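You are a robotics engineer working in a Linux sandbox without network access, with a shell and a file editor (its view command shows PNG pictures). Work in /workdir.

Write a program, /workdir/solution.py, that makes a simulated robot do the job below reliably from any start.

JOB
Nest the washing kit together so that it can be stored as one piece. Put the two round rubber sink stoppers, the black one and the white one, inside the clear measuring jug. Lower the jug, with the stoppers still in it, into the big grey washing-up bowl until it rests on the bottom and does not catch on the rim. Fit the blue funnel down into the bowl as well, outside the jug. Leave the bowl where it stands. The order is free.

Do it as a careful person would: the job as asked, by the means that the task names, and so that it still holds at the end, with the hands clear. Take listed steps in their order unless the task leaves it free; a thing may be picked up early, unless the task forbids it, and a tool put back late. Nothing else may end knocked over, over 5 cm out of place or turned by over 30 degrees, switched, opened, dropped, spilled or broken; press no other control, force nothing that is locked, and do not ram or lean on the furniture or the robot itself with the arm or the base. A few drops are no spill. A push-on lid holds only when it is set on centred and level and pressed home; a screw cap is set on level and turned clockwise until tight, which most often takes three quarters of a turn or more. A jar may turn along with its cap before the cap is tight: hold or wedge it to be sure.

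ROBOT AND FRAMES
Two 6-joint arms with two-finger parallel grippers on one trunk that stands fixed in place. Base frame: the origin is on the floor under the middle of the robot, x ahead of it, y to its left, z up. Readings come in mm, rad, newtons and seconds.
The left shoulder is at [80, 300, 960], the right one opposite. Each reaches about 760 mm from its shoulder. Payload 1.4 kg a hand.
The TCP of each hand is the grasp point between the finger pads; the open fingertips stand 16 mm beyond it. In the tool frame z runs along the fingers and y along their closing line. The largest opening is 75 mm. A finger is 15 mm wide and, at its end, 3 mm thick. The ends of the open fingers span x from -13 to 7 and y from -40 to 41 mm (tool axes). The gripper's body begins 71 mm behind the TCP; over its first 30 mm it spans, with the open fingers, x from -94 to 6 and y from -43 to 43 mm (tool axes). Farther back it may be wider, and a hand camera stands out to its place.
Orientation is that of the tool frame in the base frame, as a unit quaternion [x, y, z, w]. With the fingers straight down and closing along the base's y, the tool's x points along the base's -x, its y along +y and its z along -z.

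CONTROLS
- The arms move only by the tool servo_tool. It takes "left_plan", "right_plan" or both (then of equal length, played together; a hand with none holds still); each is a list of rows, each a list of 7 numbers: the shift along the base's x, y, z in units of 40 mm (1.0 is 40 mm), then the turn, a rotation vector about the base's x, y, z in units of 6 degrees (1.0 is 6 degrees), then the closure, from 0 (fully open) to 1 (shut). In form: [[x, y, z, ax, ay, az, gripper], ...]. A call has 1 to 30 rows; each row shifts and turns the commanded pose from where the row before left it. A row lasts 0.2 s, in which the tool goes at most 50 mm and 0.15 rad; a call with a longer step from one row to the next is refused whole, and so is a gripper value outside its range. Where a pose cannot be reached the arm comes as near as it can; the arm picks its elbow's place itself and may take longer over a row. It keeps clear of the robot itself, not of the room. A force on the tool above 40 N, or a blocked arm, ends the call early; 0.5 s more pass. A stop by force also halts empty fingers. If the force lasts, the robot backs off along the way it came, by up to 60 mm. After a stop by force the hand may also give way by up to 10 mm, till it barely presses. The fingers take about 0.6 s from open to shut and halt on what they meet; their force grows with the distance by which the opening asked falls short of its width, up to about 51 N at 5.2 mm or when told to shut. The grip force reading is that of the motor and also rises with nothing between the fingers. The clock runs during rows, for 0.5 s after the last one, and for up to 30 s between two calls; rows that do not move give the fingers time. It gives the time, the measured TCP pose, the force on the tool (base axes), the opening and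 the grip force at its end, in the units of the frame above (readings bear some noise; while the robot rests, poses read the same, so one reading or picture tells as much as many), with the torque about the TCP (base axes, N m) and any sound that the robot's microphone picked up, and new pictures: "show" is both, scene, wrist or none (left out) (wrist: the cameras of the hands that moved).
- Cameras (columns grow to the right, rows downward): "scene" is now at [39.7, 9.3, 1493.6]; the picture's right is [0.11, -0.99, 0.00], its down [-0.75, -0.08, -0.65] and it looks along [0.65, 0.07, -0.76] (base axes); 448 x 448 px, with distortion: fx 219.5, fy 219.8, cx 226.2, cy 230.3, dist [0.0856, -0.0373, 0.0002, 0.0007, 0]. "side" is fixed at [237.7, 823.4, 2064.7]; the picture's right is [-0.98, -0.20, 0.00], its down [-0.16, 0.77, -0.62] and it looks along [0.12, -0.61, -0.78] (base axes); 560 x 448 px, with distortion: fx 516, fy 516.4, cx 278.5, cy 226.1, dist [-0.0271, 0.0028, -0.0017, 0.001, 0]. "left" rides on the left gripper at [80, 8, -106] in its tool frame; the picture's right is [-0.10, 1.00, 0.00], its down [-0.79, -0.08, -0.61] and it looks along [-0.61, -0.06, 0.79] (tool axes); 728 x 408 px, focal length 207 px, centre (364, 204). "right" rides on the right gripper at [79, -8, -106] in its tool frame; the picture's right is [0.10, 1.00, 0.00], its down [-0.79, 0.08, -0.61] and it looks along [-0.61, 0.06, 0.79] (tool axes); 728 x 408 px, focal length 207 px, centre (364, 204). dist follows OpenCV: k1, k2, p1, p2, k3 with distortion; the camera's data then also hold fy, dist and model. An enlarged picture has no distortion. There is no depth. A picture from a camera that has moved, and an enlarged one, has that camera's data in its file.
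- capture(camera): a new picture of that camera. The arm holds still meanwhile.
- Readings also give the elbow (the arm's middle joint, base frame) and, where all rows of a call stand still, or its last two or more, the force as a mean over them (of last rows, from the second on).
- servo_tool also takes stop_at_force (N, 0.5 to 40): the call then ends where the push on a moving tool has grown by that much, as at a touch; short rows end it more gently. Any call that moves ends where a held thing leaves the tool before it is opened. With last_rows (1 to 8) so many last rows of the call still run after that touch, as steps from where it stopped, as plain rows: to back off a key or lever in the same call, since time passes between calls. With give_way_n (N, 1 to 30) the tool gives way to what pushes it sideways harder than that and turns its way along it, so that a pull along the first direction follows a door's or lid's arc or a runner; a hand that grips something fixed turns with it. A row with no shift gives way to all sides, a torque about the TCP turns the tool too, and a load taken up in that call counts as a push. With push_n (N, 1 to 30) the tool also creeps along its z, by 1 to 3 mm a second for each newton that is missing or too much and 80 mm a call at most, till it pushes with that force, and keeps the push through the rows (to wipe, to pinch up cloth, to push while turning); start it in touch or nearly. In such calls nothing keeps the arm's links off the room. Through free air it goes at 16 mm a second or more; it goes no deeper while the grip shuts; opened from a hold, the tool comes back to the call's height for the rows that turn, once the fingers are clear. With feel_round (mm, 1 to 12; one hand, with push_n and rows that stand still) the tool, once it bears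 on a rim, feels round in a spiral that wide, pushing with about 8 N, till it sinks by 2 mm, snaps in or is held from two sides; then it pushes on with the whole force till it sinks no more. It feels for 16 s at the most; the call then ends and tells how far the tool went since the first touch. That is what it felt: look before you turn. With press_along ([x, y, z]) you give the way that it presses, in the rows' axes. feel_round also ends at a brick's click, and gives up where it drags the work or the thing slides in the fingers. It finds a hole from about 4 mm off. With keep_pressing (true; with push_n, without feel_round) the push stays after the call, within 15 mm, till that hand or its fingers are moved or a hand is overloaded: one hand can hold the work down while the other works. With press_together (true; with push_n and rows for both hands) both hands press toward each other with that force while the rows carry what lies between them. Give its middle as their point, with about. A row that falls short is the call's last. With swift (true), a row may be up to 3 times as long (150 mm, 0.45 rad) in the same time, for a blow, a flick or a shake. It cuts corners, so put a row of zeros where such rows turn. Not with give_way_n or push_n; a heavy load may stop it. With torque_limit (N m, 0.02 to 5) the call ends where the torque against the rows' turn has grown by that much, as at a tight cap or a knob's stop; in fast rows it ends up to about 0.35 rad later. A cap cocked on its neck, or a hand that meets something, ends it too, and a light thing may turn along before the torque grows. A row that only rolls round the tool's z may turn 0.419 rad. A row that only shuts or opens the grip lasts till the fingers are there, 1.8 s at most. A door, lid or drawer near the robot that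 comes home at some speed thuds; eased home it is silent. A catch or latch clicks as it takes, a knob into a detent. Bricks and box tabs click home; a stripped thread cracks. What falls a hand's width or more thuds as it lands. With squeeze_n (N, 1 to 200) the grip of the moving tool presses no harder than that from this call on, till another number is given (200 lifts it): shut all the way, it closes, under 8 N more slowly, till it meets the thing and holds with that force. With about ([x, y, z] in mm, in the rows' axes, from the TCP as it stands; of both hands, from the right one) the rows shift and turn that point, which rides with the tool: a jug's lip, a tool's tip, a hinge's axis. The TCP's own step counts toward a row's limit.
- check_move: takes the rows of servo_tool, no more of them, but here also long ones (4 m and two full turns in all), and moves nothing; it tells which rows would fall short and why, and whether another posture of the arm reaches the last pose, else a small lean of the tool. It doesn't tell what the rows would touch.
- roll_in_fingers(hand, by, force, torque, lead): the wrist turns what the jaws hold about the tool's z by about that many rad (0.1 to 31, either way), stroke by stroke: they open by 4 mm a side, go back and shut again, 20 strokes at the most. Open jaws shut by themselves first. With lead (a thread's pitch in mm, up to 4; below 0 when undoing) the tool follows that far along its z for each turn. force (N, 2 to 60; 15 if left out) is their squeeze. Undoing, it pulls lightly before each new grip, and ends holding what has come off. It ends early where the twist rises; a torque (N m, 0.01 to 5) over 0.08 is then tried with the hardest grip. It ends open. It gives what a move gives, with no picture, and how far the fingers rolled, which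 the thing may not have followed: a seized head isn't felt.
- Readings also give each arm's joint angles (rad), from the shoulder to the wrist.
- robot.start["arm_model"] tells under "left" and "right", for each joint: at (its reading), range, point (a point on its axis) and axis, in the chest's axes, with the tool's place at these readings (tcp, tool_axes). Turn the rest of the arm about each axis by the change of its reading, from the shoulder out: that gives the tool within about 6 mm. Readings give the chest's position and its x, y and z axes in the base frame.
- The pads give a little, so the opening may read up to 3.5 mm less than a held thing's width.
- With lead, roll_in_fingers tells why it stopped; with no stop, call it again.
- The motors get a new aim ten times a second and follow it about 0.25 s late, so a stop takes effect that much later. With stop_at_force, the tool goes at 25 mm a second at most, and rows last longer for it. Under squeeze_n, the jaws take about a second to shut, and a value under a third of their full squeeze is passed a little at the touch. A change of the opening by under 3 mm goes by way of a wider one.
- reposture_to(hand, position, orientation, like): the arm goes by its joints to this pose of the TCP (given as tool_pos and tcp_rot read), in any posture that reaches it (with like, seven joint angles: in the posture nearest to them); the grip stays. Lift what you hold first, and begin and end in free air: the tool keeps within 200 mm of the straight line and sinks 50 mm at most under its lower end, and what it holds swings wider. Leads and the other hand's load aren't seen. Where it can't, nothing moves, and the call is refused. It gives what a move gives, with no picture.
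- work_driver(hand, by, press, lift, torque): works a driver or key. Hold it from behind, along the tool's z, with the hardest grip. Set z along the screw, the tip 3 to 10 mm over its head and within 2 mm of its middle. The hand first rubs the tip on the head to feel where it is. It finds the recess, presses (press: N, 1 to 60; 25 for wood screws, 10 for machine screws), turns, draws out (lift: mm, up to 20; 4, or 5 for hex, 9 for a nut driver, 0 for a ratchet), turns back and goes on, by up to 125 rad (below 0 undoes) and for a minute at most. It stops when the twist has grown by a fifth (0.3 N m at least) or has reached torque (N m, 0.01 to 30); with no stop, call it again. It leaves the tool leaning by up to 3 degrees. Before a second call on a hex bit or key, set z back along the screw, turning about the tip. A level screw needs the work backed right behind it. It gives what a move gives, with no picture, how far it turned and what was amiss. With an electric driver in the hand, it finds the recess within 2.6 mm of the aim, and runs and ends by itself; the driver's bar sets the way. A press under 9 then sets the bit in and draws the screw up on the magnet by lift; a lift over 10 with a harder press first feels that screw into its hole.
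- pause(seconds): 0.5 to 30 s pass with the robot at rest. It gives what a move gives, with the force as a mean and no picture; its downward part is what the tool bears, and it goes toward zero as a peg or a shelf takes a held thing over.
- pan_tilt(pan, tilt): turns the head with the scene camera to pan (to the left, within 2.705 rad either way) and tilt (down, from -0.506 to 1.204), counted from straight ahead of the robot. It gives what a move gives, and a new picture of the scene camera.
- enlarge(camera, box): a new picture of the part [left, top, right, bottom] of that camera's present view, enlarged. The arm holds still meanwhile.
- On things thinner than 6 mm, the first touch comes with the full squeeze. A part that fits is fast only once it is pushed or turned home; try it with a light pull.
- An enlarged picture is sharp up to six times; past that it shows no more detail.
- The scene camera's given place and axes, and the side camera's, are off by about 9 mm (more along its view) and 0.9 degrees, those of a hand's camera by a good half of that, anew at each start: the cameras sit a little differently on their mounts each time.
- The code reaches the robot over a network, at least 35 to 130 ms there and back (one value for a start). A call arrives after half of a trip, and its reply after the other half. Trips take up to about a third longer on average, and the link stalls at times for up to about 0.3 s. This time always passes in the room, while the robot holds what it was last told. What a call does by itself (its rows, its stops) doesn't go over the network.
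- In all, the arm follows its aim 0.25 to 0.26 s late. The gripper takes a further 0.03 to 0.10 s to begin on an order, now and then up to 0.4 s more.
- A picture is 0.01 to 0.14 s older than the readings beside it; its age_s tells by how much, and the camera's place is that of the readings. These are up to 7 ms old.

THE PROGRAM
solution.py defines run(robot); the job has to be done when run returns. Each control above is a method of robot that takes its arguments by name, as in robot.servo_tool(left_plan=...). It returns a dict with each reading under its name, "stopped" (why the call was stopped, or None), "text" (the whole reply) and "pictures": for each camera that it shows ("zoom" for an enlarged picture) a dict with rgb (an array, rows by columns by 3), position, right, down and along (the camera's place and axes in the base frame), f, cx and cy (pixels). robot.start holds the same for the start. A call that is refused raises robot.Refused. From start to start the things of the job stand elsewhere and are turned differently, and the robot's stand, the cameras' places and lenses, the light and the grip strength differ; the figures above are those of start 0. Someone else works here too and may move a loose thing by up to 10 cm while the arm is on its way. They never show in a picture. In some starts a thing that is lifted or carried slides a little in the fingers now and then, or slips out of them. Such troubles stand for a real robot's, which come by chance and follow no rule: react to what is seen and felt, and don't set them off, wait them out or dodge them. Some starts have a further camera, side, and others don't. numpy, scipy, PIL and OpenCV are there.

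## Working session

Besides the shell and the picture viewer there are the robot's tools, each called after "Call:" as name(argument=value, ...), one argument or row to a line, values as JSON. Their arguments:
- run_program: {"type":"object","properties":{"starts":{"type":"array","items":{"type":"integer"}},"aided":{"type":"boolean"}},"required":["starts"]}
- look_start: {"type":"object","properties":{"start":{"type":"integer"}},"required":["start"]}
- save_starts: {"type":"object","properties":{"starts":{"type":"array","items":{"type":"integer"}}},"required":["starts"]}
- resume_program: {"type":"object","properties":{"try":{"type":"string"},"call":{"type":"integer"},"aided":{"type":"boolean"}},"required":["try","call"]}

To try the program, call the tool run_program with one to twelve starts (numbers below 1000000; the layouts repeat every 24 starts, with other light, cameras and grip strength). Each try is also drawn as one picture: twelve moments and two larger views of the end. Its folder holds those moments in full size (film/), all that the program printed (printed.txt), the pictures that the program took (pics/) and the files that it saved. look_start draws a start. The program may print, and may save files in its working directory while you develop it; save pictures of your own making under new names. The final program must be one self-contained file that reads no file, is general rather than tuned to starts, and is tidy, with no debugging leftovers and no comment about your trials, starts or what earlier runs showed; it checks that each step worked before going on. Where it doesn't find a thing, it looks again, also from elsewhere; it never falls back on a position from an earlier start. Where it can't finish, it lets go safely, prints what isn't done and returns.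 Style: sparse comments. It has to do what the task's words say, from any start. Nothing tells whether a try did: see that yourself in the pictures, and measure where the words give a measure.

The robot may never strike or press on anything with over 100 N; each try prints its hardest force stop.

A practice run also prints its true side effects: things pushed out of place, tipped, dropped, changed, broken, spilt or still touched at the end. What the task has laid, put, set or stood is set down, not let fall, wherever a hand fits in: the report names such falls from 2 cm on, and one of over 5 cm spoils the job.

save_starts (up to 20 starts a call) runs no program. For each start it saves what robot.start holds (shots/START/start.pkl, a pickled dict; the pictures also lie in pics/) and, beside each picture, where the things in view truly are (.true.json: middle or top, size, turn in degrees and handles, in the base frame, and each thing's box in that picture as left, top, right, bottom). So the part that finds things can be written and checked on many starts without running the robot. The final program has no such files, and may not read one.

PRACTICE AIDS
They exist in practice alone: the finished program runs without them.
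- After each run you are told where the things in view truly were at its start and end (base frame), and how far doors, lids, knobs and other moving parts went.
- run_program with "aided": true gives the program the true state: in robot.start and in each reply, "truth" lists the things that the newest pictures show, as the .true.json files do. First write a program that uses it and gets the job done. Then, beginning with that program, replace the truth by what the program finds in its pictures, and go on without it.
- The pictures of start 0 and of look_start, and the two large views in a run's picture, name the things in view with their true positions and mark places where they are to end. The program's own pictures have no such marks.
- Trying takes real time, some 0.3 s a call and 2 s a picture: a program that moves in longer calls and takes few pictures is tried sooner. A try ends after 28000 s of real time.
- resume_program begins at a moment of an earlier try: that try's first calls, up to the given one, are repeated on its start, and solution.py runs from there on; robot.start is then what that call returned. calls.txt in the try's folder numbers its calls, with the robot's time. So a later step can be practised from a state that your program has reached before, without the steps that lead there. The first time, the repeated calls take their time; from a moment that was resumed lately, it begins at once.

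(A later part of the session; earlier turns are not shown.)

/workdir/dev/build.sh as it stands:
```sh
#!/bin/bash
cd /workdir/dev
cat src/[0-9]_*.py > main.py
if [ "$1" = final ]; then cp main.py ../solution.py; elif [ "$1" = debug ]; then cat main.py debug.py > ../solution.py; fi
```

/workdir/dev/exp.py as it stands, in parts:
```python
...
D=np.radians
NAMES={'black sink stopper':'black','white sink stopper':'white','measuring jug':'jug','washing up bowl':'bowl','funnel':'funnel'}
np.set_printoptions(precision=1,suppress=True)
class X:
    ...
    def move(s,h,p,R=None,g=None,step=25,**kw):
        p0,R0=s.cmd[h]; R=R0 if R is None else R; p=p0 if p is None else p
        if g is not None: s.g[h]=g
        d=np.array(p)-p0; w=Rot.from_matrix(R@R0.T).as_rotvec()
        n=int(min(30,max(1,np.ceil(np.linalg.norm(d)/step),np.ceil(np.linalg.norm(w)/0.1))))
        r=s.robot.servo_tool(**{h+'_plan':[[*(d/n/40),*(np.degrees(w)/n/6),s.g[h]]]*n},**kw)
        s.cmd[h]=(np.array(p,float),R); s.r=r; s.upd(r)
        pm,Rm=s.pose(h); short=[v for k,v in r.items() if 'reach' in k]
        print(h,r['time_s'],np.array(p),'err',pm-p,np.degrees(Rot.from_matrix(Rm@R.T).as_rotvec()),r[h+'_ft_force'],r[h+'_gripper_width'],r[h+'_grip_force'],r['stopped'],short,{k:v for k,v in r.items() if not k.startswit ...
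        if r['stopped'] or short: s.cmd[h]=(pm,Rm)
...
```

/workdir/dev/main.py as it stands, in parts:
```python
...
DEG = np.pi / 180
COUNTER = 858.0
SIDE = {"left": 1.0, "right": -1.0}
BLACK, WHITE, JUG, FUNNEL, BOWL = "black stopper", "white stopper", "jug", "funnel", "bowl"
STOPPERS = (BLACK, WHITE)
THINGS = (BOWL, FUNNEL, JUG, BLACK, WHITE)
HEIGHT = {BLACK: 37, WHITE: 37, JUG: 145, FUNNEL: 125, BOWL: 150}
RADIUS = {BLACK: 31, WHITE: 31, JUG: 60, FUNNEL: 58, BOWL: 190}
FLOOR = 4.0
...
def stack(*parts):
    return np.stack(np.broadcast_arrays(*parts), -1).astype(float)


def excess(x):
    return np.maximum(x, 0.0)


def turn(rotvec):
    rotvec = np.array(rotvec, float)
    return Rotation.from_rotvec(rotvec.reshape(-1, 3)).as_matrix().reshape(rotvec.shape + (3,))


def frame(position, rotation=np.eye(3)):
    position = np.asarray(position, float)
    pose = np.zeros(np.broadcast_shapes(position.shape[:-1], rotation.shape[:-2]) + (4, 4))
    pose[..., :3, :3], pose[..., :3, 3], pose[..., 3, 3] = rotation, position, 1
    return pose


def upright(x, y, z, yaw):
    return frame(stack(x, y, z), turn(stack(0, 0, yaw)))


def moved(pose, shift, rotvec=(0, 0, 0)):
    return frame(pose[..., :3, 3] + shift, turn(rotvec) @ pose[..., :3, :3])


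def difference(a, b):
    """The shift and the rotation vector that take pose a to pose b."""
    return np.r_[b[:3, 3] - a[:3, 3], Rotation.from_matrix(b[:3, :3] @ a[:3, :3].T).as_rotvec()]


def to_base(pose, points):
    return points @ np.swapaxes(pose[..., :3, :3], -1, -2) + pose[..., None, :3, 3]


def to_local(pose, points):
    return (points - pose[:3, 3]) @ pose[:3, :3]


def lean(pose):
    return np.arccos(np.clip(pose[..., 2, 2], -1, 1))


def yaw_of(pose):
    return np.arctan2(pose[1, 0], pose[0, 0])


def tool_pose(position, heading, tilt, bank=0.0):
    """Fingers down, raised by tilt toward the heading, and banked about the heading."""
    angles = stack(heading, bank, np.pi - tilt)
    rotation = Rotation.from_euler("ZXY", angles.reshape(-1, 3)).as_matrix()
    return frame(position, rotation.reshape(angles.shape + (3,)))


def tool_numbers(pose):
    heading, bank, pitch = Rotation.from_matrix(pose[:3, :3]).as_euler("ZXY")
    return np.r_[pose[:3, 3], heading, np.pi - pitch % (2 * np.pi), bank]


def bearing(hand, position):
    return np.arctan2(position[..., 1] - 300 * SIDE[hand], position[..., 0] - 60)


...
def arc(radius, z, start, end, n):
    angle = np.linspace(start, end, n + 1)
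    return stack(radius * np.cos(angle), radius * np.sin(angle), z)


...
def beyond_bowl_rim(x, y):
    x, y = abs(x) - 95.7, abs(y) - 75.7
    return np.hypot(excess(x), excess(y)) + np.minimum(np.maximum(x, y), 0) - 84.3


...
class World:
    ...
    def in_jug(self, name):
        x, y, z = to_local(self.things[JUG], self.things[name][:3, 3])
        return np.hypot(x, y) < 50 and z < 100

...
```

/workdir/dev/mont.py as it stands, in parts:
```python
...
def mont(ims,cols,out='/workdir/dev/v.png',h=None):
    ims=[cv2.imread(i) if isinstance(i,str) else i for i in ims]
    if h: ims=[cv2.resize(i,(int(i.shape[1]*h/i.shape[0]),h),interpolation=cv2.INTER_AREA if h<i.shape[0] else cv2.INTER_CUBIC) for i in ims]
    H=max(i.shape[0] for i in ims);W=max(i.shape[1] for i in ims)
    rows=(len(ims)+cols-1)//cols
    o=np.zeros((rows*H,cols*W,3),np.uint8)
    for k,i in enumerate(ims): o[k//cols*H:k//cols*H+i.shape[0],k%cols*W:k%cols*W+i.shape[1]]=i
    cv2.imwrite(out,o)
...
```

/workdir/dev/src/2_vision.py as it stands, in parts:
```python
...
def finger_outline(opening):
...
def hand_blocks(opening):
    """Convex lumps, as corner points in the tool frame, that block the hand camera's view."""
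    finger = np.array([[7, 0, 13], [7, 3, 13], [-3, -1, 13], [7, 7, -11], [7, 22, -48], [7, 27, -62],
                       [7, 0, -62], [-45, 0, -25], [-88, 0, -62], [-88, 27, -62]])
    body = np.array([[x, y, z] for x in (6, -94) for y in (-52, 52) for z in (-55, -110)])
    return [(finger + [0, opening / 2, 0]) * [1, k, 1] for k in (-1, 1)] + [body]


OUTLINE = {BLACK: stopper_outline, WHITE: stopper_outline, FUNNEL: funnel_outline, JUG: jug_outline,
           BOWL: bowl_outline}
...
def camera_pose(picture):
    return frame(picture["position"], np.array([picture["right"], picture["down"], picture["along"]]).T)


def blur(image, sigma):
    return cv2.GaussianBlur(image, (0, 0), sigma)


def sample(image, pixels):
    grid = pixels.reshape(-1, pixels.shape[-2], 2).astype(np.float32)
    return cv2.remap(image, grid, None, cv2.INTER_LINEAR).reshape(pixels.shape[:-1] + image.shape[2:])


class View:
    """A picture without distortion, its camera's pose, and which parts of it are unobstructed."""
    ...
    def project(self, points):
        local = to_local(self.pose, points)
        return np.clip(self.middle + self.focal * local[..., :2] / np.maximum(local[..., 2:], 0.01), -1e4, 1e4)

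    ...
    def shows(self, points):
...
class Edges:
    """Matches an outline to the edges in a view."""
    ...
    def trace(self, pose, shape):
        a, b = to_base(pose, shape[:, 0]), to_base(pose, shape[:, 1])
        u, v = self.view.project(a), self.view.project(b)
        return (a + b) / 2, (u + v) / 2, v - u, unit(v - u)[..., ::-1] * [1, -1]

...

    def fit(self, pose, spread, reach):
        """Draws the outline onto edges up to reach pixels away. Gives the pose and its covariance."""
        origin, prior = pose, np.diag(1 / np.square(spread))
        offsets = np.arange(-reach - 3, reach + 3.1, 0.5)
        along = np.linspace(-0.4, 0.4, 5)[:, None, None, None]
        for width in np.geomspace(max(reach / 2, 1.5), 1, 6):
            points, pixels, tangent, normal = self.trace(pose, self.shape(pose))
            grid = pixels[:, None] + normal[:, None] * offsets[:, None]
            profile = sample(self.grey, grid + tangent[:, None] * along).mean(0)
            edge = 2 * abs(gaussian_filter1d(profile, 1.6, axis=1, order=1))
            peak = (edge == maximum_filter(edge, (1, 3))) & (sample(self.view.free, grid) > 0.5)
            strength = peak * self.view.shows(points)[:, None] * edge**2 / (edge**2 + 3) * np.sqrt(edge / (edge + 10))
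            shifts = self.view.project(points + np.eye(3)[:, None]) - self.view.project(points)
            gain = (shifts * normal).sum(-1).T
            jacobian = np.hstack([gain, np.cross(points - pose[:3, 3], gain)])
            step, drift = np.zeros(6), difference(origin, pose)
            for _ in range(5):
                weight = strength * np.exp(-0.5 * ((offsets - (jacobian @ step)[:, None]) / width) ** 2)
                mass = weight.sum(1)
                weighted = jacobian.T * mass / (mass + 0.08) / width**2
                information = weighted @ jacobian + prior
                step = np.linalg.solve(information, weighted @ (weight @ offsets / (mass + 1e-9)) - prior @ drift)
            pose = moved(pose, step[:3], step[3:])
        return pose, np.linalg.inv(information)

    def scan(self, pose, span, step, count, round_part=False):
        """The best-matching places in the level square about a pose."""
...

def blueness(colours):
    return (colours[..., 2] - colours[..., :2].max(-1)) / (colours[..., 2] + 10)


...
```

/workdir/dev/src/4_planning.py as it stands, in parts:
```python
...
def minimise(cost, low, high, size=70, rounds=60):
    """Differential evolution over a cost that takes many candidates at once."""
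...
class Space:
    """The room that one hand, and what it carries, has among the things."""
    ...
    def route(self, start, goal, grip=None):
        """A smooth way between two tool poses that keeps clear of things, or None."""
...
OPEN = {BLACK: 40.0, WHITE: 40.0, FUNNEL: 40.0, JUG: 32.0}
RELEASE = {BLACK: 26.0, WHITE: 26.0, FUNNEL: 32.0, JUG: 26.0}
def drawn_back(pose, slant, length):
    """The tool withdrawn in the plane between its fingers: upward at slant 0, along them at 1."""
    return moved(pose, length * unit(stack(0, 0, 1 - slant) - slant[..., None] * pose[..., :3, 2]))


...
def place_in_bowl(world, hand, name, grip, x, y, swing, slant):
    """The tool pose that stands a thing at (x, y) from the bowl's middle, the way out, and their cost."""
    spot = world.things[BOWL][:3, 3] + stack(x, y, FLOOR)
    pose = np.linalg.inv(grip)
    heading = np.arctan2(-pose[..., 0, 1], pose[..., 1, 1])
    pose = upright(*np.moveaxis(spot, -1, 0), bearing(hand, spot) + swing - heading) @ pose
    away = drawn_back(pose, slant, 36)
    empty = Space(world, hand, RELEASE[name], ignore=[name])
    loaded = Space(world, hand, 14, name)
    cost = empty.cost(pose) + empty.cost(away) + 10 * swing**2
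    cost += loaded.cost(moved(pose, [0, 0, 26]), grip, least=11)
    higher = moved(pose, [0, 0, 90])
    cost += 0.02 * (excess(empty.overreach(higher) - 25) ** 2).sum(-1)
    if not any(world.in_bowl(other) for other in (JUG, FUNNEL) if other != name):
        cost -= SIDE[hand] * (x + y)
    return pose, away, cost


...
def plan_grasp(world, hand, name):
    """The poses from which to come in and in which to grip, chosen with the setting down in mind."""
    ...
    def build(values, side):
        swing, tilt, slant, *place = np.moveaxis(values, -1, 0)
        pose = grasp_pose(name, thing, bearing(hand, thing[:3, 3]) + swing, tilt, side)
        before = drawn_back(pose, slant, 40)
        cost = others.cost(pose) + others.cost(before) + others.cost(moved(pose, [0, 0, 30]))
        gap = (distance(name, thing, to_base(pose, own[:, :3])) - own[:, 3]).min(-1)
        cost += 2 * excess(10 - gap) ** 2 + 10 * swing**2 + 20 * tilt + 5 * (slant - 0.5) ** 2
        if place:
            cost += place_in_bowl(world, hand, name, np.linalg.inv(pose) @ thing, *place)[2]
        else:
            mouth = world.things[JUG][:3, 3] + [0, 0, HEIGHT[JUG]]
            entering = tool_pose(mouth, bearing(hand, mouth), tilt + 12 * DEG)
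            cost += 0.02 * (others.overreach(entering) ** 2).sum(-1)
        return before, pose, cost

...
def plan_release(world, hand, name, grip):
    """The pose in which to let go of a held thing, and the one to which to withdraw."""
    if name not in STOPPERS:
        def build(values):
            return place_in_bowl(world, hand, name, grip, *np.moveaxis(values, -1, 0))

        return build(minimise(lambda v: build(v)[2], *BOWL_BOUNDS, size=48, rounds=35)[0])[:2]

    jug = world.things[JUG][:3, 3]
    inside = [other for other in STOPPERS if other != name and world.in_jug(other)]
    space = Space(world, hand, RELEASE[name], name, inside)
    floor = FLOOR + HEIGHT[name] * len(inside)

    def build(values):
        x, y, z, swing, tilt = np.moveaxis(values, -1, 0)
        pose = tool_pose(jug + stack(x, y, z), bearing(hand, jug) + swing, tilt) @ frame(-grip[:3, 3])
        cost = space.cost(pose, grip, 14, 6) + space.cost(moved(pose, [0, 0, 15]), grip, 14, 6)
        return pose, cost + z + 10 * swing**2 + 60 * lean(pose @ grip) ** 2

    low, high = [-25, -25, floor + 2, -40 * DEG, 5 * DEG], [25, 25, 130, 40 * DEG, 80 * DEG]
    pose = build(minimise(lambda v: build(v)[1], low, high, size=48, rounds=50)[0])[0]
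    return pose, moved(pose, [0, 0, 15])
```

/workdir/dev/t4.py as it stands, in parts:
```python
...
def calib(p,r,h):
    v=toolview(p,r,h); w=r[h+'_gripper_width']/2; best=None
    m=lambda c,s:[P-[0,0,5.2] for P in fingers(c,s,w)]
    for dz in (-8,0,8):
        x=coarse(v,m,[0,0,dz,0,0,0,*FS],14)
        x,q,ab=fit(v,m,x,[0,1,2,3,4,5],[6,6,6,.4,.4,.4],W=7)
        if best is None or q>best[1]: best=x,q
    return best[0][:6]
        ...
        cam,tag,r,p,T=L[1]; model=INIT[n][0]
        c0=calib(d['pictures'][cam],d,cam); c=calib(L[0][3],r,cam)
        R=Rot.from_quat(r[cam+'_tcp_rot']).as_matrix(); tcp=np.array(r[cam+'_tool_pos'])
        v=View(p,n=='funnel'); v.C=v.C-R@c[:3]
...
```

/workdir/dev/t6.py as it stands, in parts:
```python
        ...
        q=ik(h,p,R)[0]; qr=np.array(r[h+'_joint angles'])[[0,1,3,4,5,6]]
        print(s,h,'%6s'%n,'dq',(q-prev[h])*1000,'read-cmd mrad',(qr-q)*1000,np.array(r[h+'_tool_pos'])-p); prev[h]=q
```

View /workdir/dev/v.png

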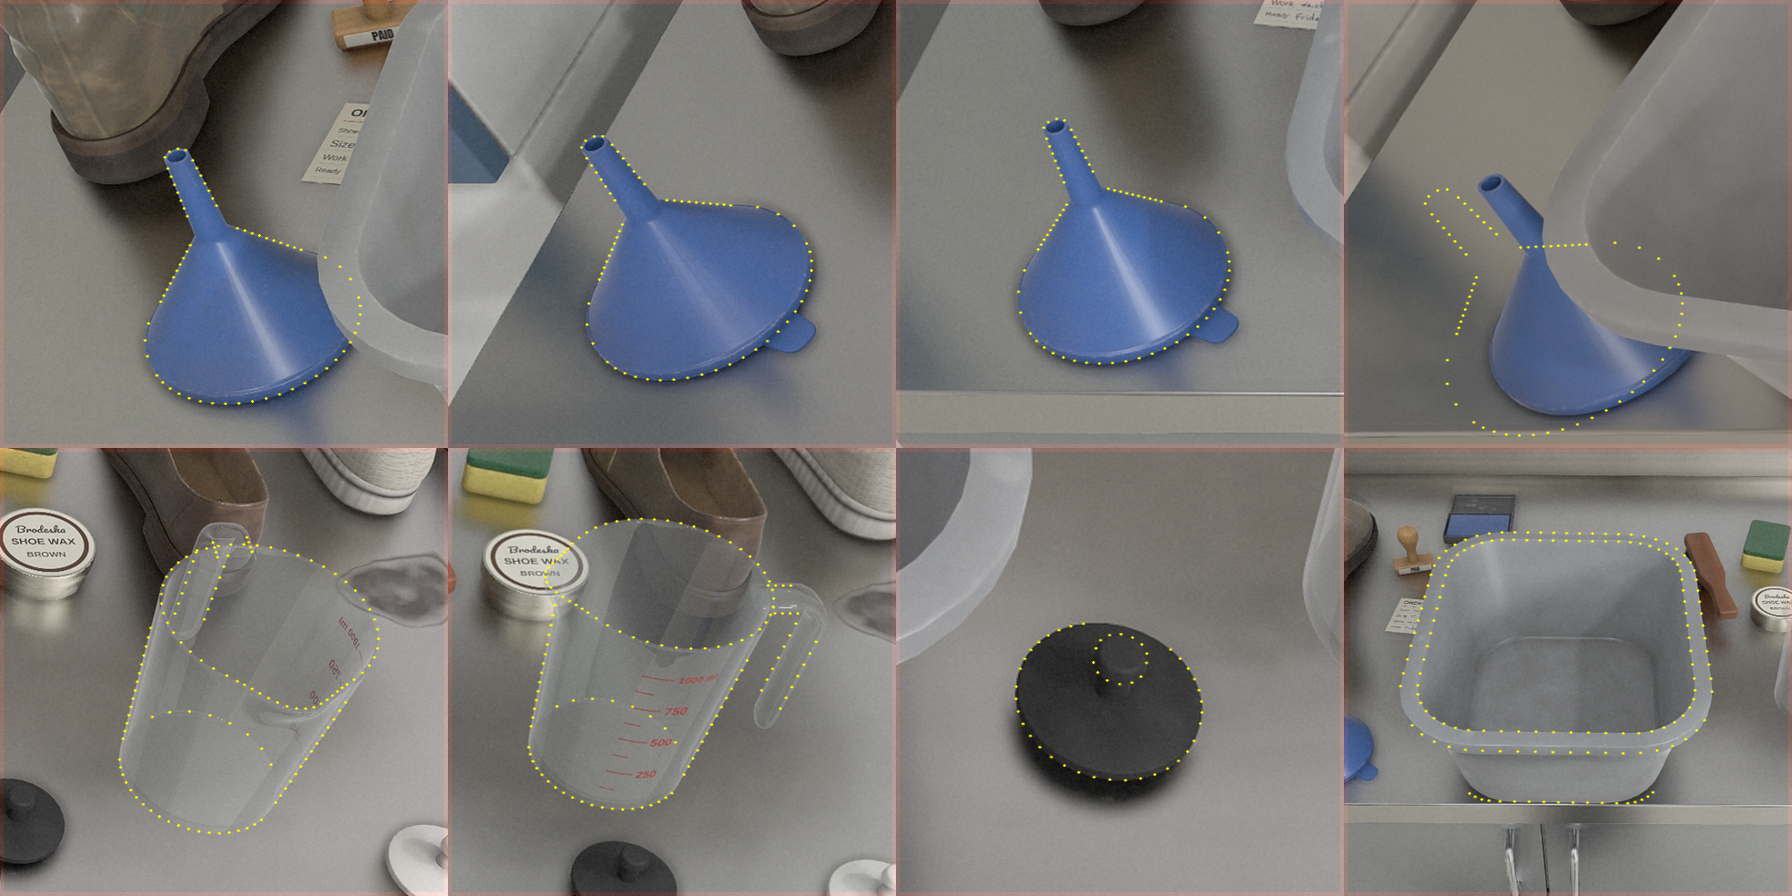

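```bash
cd /workdir/dev/src && python - <<'E'
s=open('2_vision.py').read()
s=s.replace('''    def fit(self, pose, spread, reach):''','''    def fit(self, pose, doubt, reach):''').replace("origin, prior = pose, np.diag(1 / np.square(spread))","origin, prior = pose, np.linalg.inv(doubt)")
i=s.index('''

def blueness''')
s=s[:i]+'''
    def probe(self, pose, doubt, sigma):
        """The best-matching poses among many that are drawn about an expected one."""
        steps = np.random.default_rng(0).standard_normal((3000, 6)) @ np.linalg.cholesky(doubt).T
        shape = self.shape(pose)

        def best(centre, tries, count):
            poses = moved(centre, tries[:, :3], tries[:, 3:])
            return poses[np.argsort(-self.score(poses, shape, sigma))[:count]]

        return [pose] + [best(rough, steps[:200] / 5, 1)[0] for rough in best(pose, steps, 7)]


def spread(*deviations):
    return np.diag(np.square(deviations, dtype=float))


def blueness(colours):
    return (colours[..., 2] - colours[..., 0]) / (colours[..., 2] + 10)


def looks_like(view, name, pose):
    if name == FUNNEL:
        colours = view.colours(pose, np.vstack([arc(r, 55 - r, 0, 6, 12) for r in (10, 25, 40)]))
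        return len(colours) == 0 or np.percentile(blueness(colours), 60) > 0.3
    if name in STOPPERS:
        rings = ([view.colours(pose, arc(r, 12, 0, 6.2, 40)) for r in radii]
                 for radii in ((16, 20, 24, 26), (36, 38, 40, 46, 52)))
        disc, around = (np.array([np.median(c, 0) for c in group if len(c) > 4]) for group in rings)
        if not len(disc) or not len(around) or np.ptp(disc.mean(0)) > 0.25 * disc.mean() + 6:
            return False
        disc, around = disc.mean(1), around.mean(1)
        return disc.max() < 0.9 * around.max() if name == BLACK else disc.min() > 1.08 * around.max()
    return True


def best_turn(edges, name, pose):
    """Turns the jug or the funnel about its axis till its handle or its tab matches."""
    view = edges.view
    poses = pose @ upright(0, 0, 0, np.arange(180) * 2 * DEG)
    if name == FUNNEL:
        tabs = to_base(poses, np.array([[65, 0, 2.0], [70, 0, 2]]))
        blue = (blueness(sample(view.rgb, view.project(tabs))) > 0.4).all(1)
        blue = gaussian_filter1d(np.where(view.shows(tabs).all(1), blue, 0.6), 3, mode="wrap")
        away = np.linalg.norm(tabs[:, 0] - view.pose[:3, 3], axis=1)
        return poses[np.argmax(blue - 0.6 * np.maximum(np.roll(blue, 12), np.roll(blue, -12)) + away / 5000)]
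    sigma = round(max(1.0, 0.8 / view.scale(pose[:3, 3])), 1)
    return max(poses, key=lambda p: edges.score(p, edges.shape(p), sigma, (-sigma, 0, sigma)))


def detect(view, name, guess, doubt, span=0):
    """A thing's pose, covariance and score: as expected, or anywhere within span and turned any way."""
    edges = Edges(view, OUTLINE[name], blue=name == FUNNEL)
    scale = view.scale(to_base(guess, np.array([0, 0, HEIGHT[name] / 2]))[0])
    step = 6.0 if name == BOWL else 2.5
    reach = np.clip((4 if name == BOWL else 2) * step / scale, 5, 18)
    if not span:
        starts = edges.probe(guess, doubt, round(max(1.2, 0.6 * step / scale), 1))
    elif name == BOWL:
        starts = [edges.scan(guess @ upright(0, 0, 0, k * 12 * DEG), span, step, 1)[0] for k in range(15)]
    else:
        starts = edges.scan(guess, span, step, 8, round_part=True)
    best = (guess, doubt, 0.0)
    for pose in starts:
        pose, covariance = edges.fit(pose, 3 * doubt, reach)
        if not looks_like(view, name, pose):
            continue
        if span and name in (JUG, FUNNEL):
            pose, covariance = edges.fit(best_turn(edges, name, pose), 3 * doubt, reach / 2)
        sigma = round(max(1.0, 0.4 / scale), 1)
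        score = edges.score(pose, edges.shape(pose), sigma, (-sigma, 0, sigma))
        if score > best[2]:
            best = (pose, covariance, score)
    return best


def camera_offset(view, opening):
    """How far from their true place a hand's camera sees its fingers, and how well they match."""
    edges = Edges(view, lambda eye: finger_outline(opening))
    poses = [edges.fit(edges.scan(frame([0, 0, z]), 14, 1, 1)[0], spread(6, 6, 6, 0.007, 0.007, 0.007),
                       view.focal / 30)[0] for z in (-8, 0, 8)]
    scores = edges.score(np.array(poses), finger_outline(opening), 1.0)
    return poses[scores.argmax()][:3, 3], scores.max()
'''
open('2_vision.py','w').write(s)

s=open('4_planning.py').read()
s=s.replace("cost += 2 * excess(10 - gap) ** 2 + 10","cost += 2 * excess(10 - gap) ** 2 * (name == JUG) + 10")
s=s.replace("cost -= SIDE[hand] * (x + y)","cost -= 0.7 * SIDE[hand] * (x + y)")
s=s.replace('''        cost = space.cost(pose, grip, 14, 6) + space.cost(moved(pose, [0, 0, 15]), grip, 14, 6)
        return pose, cost + z + 10 * swing**2 + 60 * lean(pose @ grip) ** 2
''','''        return pose, space.cost(pose, grip, 10, 5) + z + 10 * swing**2 + 30 * lean(pose @ grip) ** 2
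''')
s=s.replace("    return pose, moved(pose, [0, 0, 15])\n","    return pose, drawn_back(pose, np.array(0.3), 12)\n")
s+='''

def plan_vantage(space, camera, name, near, grip=None):
    """A pose close to a given one from which the hand's camera sees a thing well."""
    thing = space.world.things[name]
    points = to_base(thing, OUTLINE[name](to_local(thing, np.array([0, 0, 1200.0])))[::3, 0])
    camera.free = blur(cv2.erode(camera.free, np.ones((25, 25))), 10)
    centre = tool_numbers(near)[:5]

    def cost(values):
        pose = tool_pose(values[:, :3], values[:, 3], values[:, 4])
        shown = sample(camera.free, camera.project(to_base(np.linalg.inv(pose), points))).mean(-1)
        detour = np.linalg.norm((values - centre) * [1, 1, 1, 130, 130], axis=1)
        return space.cost(pose, grip, 45, 30) + 500 * (1 - shown) ** 2 + 0.4 * detour

    values = minimise(cost, centre - [200, 150, 30, 0.7, 0.7], centre + [50, 150, 200, 0.7, 0.4], 48, 30)[0]
    return tool_pose(values[:3], *values[3:])
'''
open('4_planning.py','w').write(s)
E
cat > 3_world.py <<'E'


# What is known of the room

class World:
    """A Kalman filter over the things' poses and over the errors in the head's and the hands' poses."""

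    STANDING = spread(150, 150, 0.5, 0.003, 0.003, 2)

    def __init__(self):
        hand = spread(5, 5, 9, 0.05, 0.05, 0.05)
        self.covariance = block_diag(spread(7, 7, 8, 0.014, 0.014, 0.014), hand, hand, *[self.STANDING] * 5)
        self.blocks = {name: slice(6 * i, 6 * i + 6) for i, name in enumerate(("scene", *SIDE, *THINGS))}
        self.errors = {eye: np.zeros(6) for eye in ("scene", *SIDE)}
        self.things = {}
        self.postures = {}

    def corrected(self, eye, pose):
        error = self.errors[eye]
        return frame(pose[..., :3, 3] + error[:3], pose[..., :3, :3] @ turn(error[3:]))

    def as_read(self, eye, pose):
        error = self.errors[eye]
        return frame(pose[..., :3, 3] - error[:3], pose[..., :3, :3] @ turn(-error[3:]))

    def place(self, name, pose, doubt=STANDING):
        block = self.blocks[name]
        self.covariance[block] = self.covariance[:, block] = 0
        self.covariance[block, block] = doubt
        self.things[name] = pose

    def stand(self, name, pose):
        """Takes a thing to stand upright somewhere about a pose, on the counter or in the bowl."""
        self.things[name] = pose
        height = COUNTER + FLOOR * (name != BOWL and self.in_bowl(name))
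        self.place(name, upright(*pose[:2, 3], height, yaw_of(pose)))

    def drift(self, hand, reading):
        """An arm's error changes with its posture."""
        change = difference(self.postures.get(hand, reading), reading) * [1, 1, 1, 200, 200, 200]
        size = min(np.linalg.norm(change) / 200, 1) + 0.03
        self.covariance[self.blocks[hand], self.blocks[hand]] += size * spread(3, 3, 4, 0.015, 0.015, 0.015)
        self.postures[hand] = reading

    def sensitivity(self, eye, reading, name):
        mount = self.corrected(eye, reading)
        lever = np.cross(np.eye(3), self.things[name][:3, 3] - mount[:3, 3])
        matrix = np.zeros((6, len(self.covariance)))
        matrix[:, self.blocks[name]] = np.eye(6)
        matrix[:, self.blocks[eye]] = np.hstack([-np.eye(6, 3), np.vstack([lever, -np.eye(3)]) @ mount[:3, :3]])
        return matrix

    def doubt(self, eye, reading, name):
        matrix = self.sensitivity(eye, reading, name)
        return matrix @ self.covariance @ matrix.T

    def observe(self, eye, reading, name, pose, noise):
        """Takes in a sighting, unless it is too far from what is known."""
        matrix = self.sensitivity(eye, reading, name)
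        surprise = difference(self.things[name], pose)
        weight = np.linalg.inv(self.doubt(eye, reading, name) + noise)
        if surprise @ weight @ surprise > 36:
            return False
        gain = self.covariance @ matrix.T @ weight
        self.covariance -= gain @ matrix @ self.covariance
        change = gain @ surprise
        for key, block in self.blocks.items():
            if key in self.errors:
                self.errors[key] += change[block]
            elif key in self.things:
                self.things[key] = moved(self.things[key], *change[block].reshape(2, 3))
        return True

    def in_bowl(self, name):
        x, y, _ = to_local(self.things[BOWL], self.things[name][:3, 3])
        return beyond_bowl_rim(x, y) < -30

    def stock_distance(self, points):
        """The distance from the strip behind the kit, where other things stand."""
        bowl = self.things[BOWL][:3, 3]
        result = np.inf
        for side, height in ((1, 190), (-1, 110)):
            front = max([bowl[0] + 115] + [pose[0, 3] + RADIUS[name] + 12 for name, pose in self.things.items()
                                           if side * (pose[1, 3] - bowl[1]) > 170])
            outside = stack(front - points[..., 0], 200 - side * (points[..., 1] - bowl[1]),
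                            points[..., 2] - COUNTER - height)
            result = np.minimum(result, outside.max(-1))
        return result
E
sed -i 's/        self.postures = {}/        self.in_jug = set()\n        self.postures = {}/' 3_world.py
python - <<'E'
s=open('4_planning.py').read()
s=s.replace('''    inside = [other for other in STOPPERS if other != name and world.in_jug(other)]
    space = Space(world, hand, RELEASE[name], name, inside)
    floor = FLOOR + HEIGHT[name] * len(inside)
''','''    space = Space(world, hand, RELEASE[name], name)
    floor = FLOOR + HEIGHT[name] * len(world.in_jug)
''')
open('4_planning.py','w').write(s)
E
cat > 5_job.py <<'E'


# Moving

class Setback(Exception):
    """A step did not work; the job takes stock and tries again."""


class Arm:
    def __init__(self, robot, world, hand):
        self.robot, self.world, self.hand = robot, world, hand
        self.reply = robot.start
        self.aim = self.reading()
        self.opening = self.width()
        self.picture = robot.start["pictures"][hand]
        self.mount = np.linalg.inv(self.reading()) @ camera_pose(self.picture)
        self.load, self.grip = None, None
        self.rest = tool_pose([230, 480 * SIDE[hand], 1050], 46 * DEG * SIDE[hand], 35 * DEG)

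    def reading(self):
        rotation = Rotation.from_quat(self.reply[self.hand + "_tcp_rot"]).as_matrix()
        return frame(self.reply[self.hand + "_tool_pos"], rotation)

    def pose(self):
        return self.world.corrected(self.hand, self.reading())

    def width(self):
        return self.reply[self.hand + "_gripper_width"]

    def space(self):
        return Space(self.world, self.hand, max(self.opening, self.width()), self.load)

    def send(self, aims):
        """One row for each commanded pose."""
        closure = float(np.clip(1 - self.opening / 75, 0, 1))
        rows = [(difference(a, b) / np.repeat([40, 6 * DEG], 3)).tolist() + [closure]
                for a, b in zip([self.aim, *aims], aims)]
        for first in range(0, len(rows), 30):
            self.reply = self.robot.servo_tool(**{self.hand + "_plan": rows[first:first + 30]})
            self.aim = aims[:first + 30][-1]
            if self.reply["stopped"] or any("out of reach" in key for key in self.reply):
                self.aim = self.reading()
                raise Setback(self.reply["stopped"] or f"the {self.hand} arm fell short")

    def follow(self, path, pace=24.0):
        """Goes through poses at a pace in mm a row, easing in and out."""
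        path = [self.aim, *self.world.as_read(self.hand, np.array(path))]
        steps = np.array([difference(a, b) for a, b in zip(path, path[1:])])
        sizes = np.linalg.norm(steps.reshape(-1, 2, 3), axis=2) / [pace, pace / 280]
        marks = np.r_[0, np.cumsum(sizes.max(1) + 1e-6)]
        times = np.linspace(0, 1, int(marks[-1]) + 3)[1:]
        places = np.interp(marks[-1] * times**2 * (3 - 2 * times), marks, np.arange(len(path)))
        legs = np.minimum(places.astype(int), len(steps) - 1)
        aims = [moved(path[i], *((place - i) * steps[i]).reshape(2, 3)) for i, place in zip(legs, places)]
        self.send(aims + aims[-1:] * 2)

    def travel(self, goal, pace=24.0):
        path = self.space().route(self.pose(), goal, self.grip)
        if path is None:
            raise Setback(f"no clear way for the {self.hand} hand")
        self.follow(path, pace)

    def settle(self, goal, tolerance=1.5, tries=4):
        """Makes up for what friction leaves of a move."""
        target = self.world.as_read(self.hand, goal)[:3, 3]
        for _ in range(tries):
            error = target - self.reading()[:3, 3]
            if np.linalg.norm(error) < tolerance:
                break
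            lead = np.clip(self.aim[:3, 3] + 0.9 * error - target, -12, 12)
            self.send([frame(target + lead, self.aim[:3, :3])] * 2)

    def fingers(self, opening):
        self.opening = opening
        self.send([self.aim] * 2)

    def camera(self, picture=None, tool=np.eye(4), past_load=True):
        """A view from the hand's camera with the hand, and what it holds, blanked out."""
        view = View(picture or self.picture, tool @ self.mount)
        for block in hand_blocks(self.width()):
            view.block(to_base(tool, block))
        if past_load and self.load not in (None, JUG):
            shape = OUTLINE[self.load](to_local(self.grip, self.mount[:3, 3]))
            view.block(to_base(tool @ self.grip, shape[:, 0]))
        return view

    def calibrate(self):
        picture = self.robot.enlarge(camera=self.hand, box=[190, 130, 540, 326])["pictures"]["zoom"]
        fits = [camera_offset(View(p, self.mount), self.width()) for p in (picture, self.picture)]
        offset, score = max(fits, key=lambda fit: fit[1])
        if score > 0.4:
            self.mount = moved(self.mount, -offset)


# Looking

MATCH = {BLACK: 0.55, WHITE: 0.6, FUNNEL: 0.6, JUG: 0.5, BOWL: 0.5}
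SLACK = spread(4, 4, 2, 0.012, 0.012, 0.04)


class Eyes:
    def __init__(self, robot, world, arms):
        self.robot, self.world, self.arms = robot, world, arms
        self.scene = robot.start["pictures"]["scene"]

    def turn_head(self, pan, tilt):
        self.scene = self.robot.pan_tilt(pan=pan, tilt=tilt)["pictures"]["scene"]

    def enlarge(self, eye, whole, centre, radius):
        """A picture of the part of a camera's whole view that holds a ball."""
        height, width = whole.free.shape
        corners = whole.project(centre + radius * np.vstack([np.eye(3), -np.eye(3)]) @ whole.pose[:3, :3].T)
        low = np.clip(corners.min(0), 0, [width - 60, height - 60])
        high = np.clip(corners.max(0), low + 60, [width, height])
        return self.robot.enlarge(camera=eye, box=[int(v) for v in (*low, *high)])["pictures"]["zoom"]

    def view(self, eye, centre, radius):
        """A view of a place in the base frame, and the pose reading of what bears the camera."""
        if eye == "scene":
            whole = View(self.scene, self.world.corrected(eye, camera_pose(self.scene)))
            picture = self.enlarge(eye, whole, centre, radius)
            reading = camera_pose(picture)
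            return View(picture, self.world.corrected(eye, reading)), reading
        arm = self.arms[eye]
        self.world.drift(eye, arm.reading())
        picture = self.enlarge(eye, arm.camera(tool=arm.pose()), centre, radius)
        return arm.camera(picture, arm.pose()), arm.reading()

    def sight(self, eye, name, span=0):
        """Measures a thing where it is expected, or finds it within span of there."""
        world = self.world
        guess = world.things[name]
        size = np.hypot(RADIUS[name], HEIGHT[name] / 2)
        view, reading = self.view(eye, guess[:3, 3] + [0, 0, HEIGHT[name] / 2], 1.15 * size + 30 + span)
        view.bowl = None if name == BOWL else world.things[BOWL]
        doubt = np.linalg.inv(np.linalg.inv(world.doubt(eye, reading, name) + SLACK)
                              + np.linalg.inv(spread(20, 20, 30, 0.2, 0.2, 0.15)))
        pose, covariance, score = detect(view, name, guess, doubt, span)
        if score < MATCH[name]:
            return False
        ray = (pose[:3, 3] - view.pose[:3, 3]) * (0.015 if name in STOPPERS else 0.006)
        slant = 0.03 if name in STOPPERS else 0.012
        noise = covariance + spread(1, 1, 1, slant, slant, 0.02 if name in (JUG, BOWL) else 9)
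        noise[:3, :3] += np.outer(ray, ray)
        if not span and world.observe(eye, reading, name, pose, noise):
            return True
        world.stand(name, pose)
        return world.observe(eye, reading, name, pose, noise)

    def search(self, name):
        """Searches the whole counter with the head's camera."""
        found = []
        for y in (50,) if name == BOWL else (-360, 30, 420):
            view, _ = self.view("scene", np.array([600, y, COUNTER + 50]), 380 if name == BOWL else 300)
            view.bowl = None if name == BOWL else self.world.things[BOWL]
            found.append(detect(view, name, upright(600, y, COUNTER, 0), spread(15, 15, 6, 0.01, 0.01, 0.1), 240))
        for pose, _, score in sorted(found, key=lambda match: -match[2]):
            if score > MATCH[name] - 0.1:
                self.world.stand(name, pose)
                if self.sight("scene", name, 0 if name == BOWL else 20):
                    return True
        return False

    def locate(self, name):
        if name in self.world.things and self.sight("scene", name):
            return
        if not self.search(name):
            raise Setback(f"the {name} is not to be seen")

    def measure_grip(self, arm):
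        """Measures how a held thing sits in the fingers."""
        name = arm.load
        middle = to_base(arm.grip, np.array([0, 0, HEIGHT[name] / 2]))[0]
        picture = self.enlarge(arm.hand, arm.camera(), middle, 1.3 * np.hypot(RADIUS[name], HEIGHT[name] / 2))
        about_tcp = np.eye(6)
        about_tcp[:3, 3:] = -np.cross(np.eye(3), arm.grip[:3, 3])
        doubt = about_tcp @ spread(3, 2, 3, 0.05, 0.08, 0.05) @ about_tcp.T
        pose, _, score = detect(arm.camera(picture, past_load=False), name, arm.grip, doubt)
        if score > MATCH[name]:
            arm.grip = pose
        return score > MATCH[name]


# The job

HELD_WIDTH = {BLACK: (6, 22), WHITE: (6, 22), FUNNEL: (7, 20), JUG: (0.3, 12)}


class Job:
    def __init__(self, robot):
        self.world = World()
        self.arms = {hand: Arm(robot, self.world, hand) for hand in SIDE}
        self.eyes = Eyes(robot, self.world, self.arms)

    def begin(self):
        for arm in self.arms.values():
            start = arm.reading()
            back = moved(start, [-excess(start[0, 3] - 260), 0, 0])
            arm.follow([back, moved(back, [0, 0, excess(1000 - start[2, 3])]), arm.rest])
            arm.calibrate()
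        self.eyes.turn_head(0, 0.85)
        for name in THINGS:
            self.eyes.locate(name)

    def remaining(self):
        world = self.world
        return ([name for name in STOPPERS if name not in world.in_jug]
                + [name for name in (FUNNEL, JUG) if name not in world.things or not world.in_bowl(name)])

    def inspect(self, arm, name, near):
        arm.travel(plan_vantage(arm.space(), arm.camera(), name, near, arm.grip))
        if not (self.eyes.sight(arm.hand, name) or self.eyes.sight(arm.hand, name, 120)):
            raise Setback(f"the {arm.hand} hand's camera does not find the {name}")

    def pick(self, arm, name):
        world = self.world
        arm.opening = OPEN[name]
        top = world.things[name][:3, 3] + [0, 0, HEIGHT[name] + 50]
        self.inspect(arm, name, tool_pose(top, bearing(arm.hand, top), 45 * DEG))
        before, grasp = plan_grasp(world, arm.hand, name)
        planned = world.things[name][:3, 3]
        arm.travel(before)
        for _ in range(4):
            seen = self.eyes.sight(arm.hand, name)
            shift = world.things[name][:3, 3] - planned
            if not seen or np.linalg.norm(shift) > 15:
                self.eyes.sight(arm.hand, name, 120)
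                raise Setback(f"the {name} is no longer where it was")
            goal = moved(grasp, shift)
            if np.linalg.norm(difference(arm.pose(), goal)[:3]) < 3:
                break
            if np.linalg.norm(difference(arm.pose(), goal)[:3]) > 10:
                arm.follow([goal], 12)
            arm.settle(goal)
        arm.fingers(0)
        low, high = HELD_WIDTH[name]
        if not low < arm.width() < high:
            raise Setback(f"the fingers missed the {name}")
        arm.load, arm.grip = name, np.linalg.inv(arm.pose()) @ world.things[name]
        arm.follow([moved(arm.pose(), [0, 0, 30])], 10)
        self.check_hold(arm)

    def check_hold(self, arm):
        if not self.eyes.measure_grip(arm) and arm.width() < HELD_WIDTH[arm.load][0]:
            raise Setback(f"the {arm.load} has left the fingers")

    def put(self, arm, name):
        world = self.world
        target = JUG if name in STOPPERS else BOWL
        release, away = plan_release(world, arm.hand, name, arm.grip)
        rise = COUNTER + HEIGHT[target] + 30 - (release @ arm.grip)[2, 3]
        self.inspect(arm, target, moved(release, [0, 0, rise]))
        self.check_hold(arm)
        release, away = plan_release(world, arm.hand, name, arm.grip)
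        if name in STOPPERS:
            arm.travel(release, 14)
        else:
            arm.travel(moved(release, [0, 0, 26]), 16)
            arm.follow([moved(release, [0, 0, -2])], 8)
        arm.settle(release, 3, 2)
        where = arm.pose() @ arm.grip
        arm.fingers(RELEASE[name])
        arm.load, arm.grip = None, None
        if name in STOPPERS:
            world.in_jug.add(name)
            del world.things[name]
        else:
            world.stand(name, where)
        arm.follow([away], 12)

    def work(self):
        self.begin()
        for _ in range(10):
            if not self.remaining():
                break
            name = self.remaining()[0]
            arm = self.arms["left" if name == FUNNEL else "right"]
            try:
                self.pick(arm, name)
                self.put(arm, name)
            except Setback as setback:
                print(f"Trying again: {setback}.")
                arm.fingers(OPEN[name])
                arm.load, arm.grip = None, None
            arm.travel(arm.rest)
            self.eyes.locate(JUG if name in self.world.in_jug else name)


def run(robot):
    Job(robot).work()
E
cd .. && cat > debug.py <<'E'


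# ---------------- development only ----------------
import pickle as _pk, time as _time, traceback as _tb, copy as _copy
np.set_printoptions(precision=1, suppress=True, linewidth=220)
_N = {'black sink stopper': BLACK, 'white sink stopper': WHITE, 'measuring jug': JUG, 'washing up bowl': BOWL, 'funnel': FUNNEL}
_T, _LOG, _IMS, _S = {}, [], [], dict(calls=0, t=0)
def _d(v):
    v = np.array(v, float); v[3:] /= DEG; return v
class _Spy:
    def __init__(s, robot):
        s._r = robot; s.Refused = robot.Refused; s.start = s._eat(robot.start)
    def _eat(s, r):
        for t in r.pop('truth', []):
            if t['name'] in _N: _T[_N[t['name']]] = t
        _S['t'] = r.get('time_s', _S['t'])
        return r
    def __getattr__(s, k):
        f = getattr(s._r, k)
        def call(**kw):
            r = s._eat(f(**kw)); _S['calls'] += 1
            odd = {a: b for a, b in r.items() if not a.startswith(('left_', 'right_', 'left joints', 'right joints', 'chest', 'head', 'time', 'pic', 'text', 'stopped'))}
            if odd or r.get('stopped'): _p('   !!', r.get('stopped'), odd)
            return r
        return call
def _p(*a): print('[%3d %5.1f]' % (_S['calls'], _S['t']), *a)
def _true(name):
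    t = _T.get(name)
    if t is None: return None
    a = t['yaw'] * DEG; off = {JUG: 15, FUNNEL: 10}.get(name, 0)
    return np.array([t['centre'][0] - off * np.cos(a), t['centre'][1] - off * np.sin(a), t['foot_top_z'][0], t['tilt']])
_detect = detect
def detect(view, name, guess, doubt, span=0, **kw):
    res = _detect(view, name, guess, doubt, span, **kw)
    im = 255 * (view.rgb[:, :, ::-1] / 255.) ** .75; im[view.free < .5, 2] += 25; im = np.clip(im, 0, 255).astype(np.uint8).copy()
    e = Edges(view, OUTLINE[name])
    for pose, col in ((guess, (255, 80, 0)), (res[0], (0, 255, 255))):
        P, U, _, _ = e.trace(pose, e.shape(pose)); sh = view.shows(P)
        for p in U[sh]: cv2.circle(im, tuple(np.round(p * 16).astype(int)), 14, col, -1, cv2.LINE_AA, 4)
    cv2.putText(im, '%d c%d %s %.2f' % (len(_IMS), _S['calls'], name, res[2]), (6, 20), 0, .6, (0, 255, 0), 2)
    _IMS.append(cv2.imencode('.jpg', im)[1]); _S['last'] = (res[2], sh.mean(), _d(difference(guess, res[0])))
    v = dict(view.__dict__); v['rgb'] = cv2.imencode('.png', view.rgb.astype(np.uint8))[1]; v['free'] = np.packbits(view.free > .5)
    _LOG.append((v, name, guess, doubt, span, res, _T.get(name)))
    return res
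def _wrap(cls, key, after):
    f = getattr(cls, key)
    def g(*a, **k):
        r = f(*a, **k); after(r, *a, **k); return r
    setattr(cls, key, g)
def _sight(r, s, eye, name, span=0, **k):
    t = _true(name); w = s.world
    _p('#%d sight' % (len(_IMS) - 1), eye, name, span, r, 'q %.2f vis %.2f' % _S['last'][:2], 'inn', _S['last'][2], 'err', None if t is None or name not in w.things else w.things[name][:3, 3] - t[:3], 'eye', _d(w.errors[eye]))
_wrap(Eyes, 'sight', _sight)
_wrap(Eyes, 'measure_grip', lambda r, s, arm: _p('#%d grip' % (len(_IMS) - 1), arm.load, r, 'q %.2f vis %.2f' % _S['last'][:2], _S['last'][2], 'w', arm.width(), 'est', (arm.pose() @ arm.grip)[:3, 3], '%.0f' % (lean(arm.pose() @ arm.grip) / DEG), 'true', _true(arm.load)))
_wrap(Arm, 'follow', lambda r, s, path, pace=0: _p('  follow', s.hand, _d(tool_numbers(path[-1])), 'off', _d(difference(path[-1], s.pose())), s.reply[s.hand + '_ft_force']))
_wrap(Arm, 'settle', lambda r, s, goal, *a, **k: _p('  settle', 'off', _d(difference(goal, s.pose())), 'lead', difference(s.reading(), s.aim)[:3], s.reply[s.hand + '_ft_force']))
_wrap(Arm, 'fingers', lambda r, s, o: _p('  fingers', o, s.width(), s.reply[s.hand + '_grip_force']))
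_co = camera_offset
def camera_offset(v, o):
    r = _co(v, o); _p('  calib', r[0], '%.2f' % r[1]); return r
_run = run
def run(robot):
    t = _time.process_time()
    try: _run(_Spy(robot))
    except Exception: print(_tb.format_exc())
    print('cpu %.0f' % (_time.process_time() - t))
    _pk.dump((_IMS, _LOG), open('log.pkl', 'wb'))
E
cat > show.py <<'E'
import sys,pickle,cv2,glob; from mont import mont
d=sorted(glob.glob('/workdir/runs/'+sys.argv[1]))[-1]; ims=pickle.load(open(d+'/log.pkl','rb'))[0]
idx=[]
for a in sys.argv[3:]:
    a=a.split('-'); idx+=range(int(a[0]),min(int(a[-1])+1,len(ims)))
mont([cv2.imdecode(ims[i],1) for i in idx],int(sys.argv[2]),h=330 if len(idx)>6 else 408)
E
./build.sh debug; python -c "import main"
```

```text
(no output)
```

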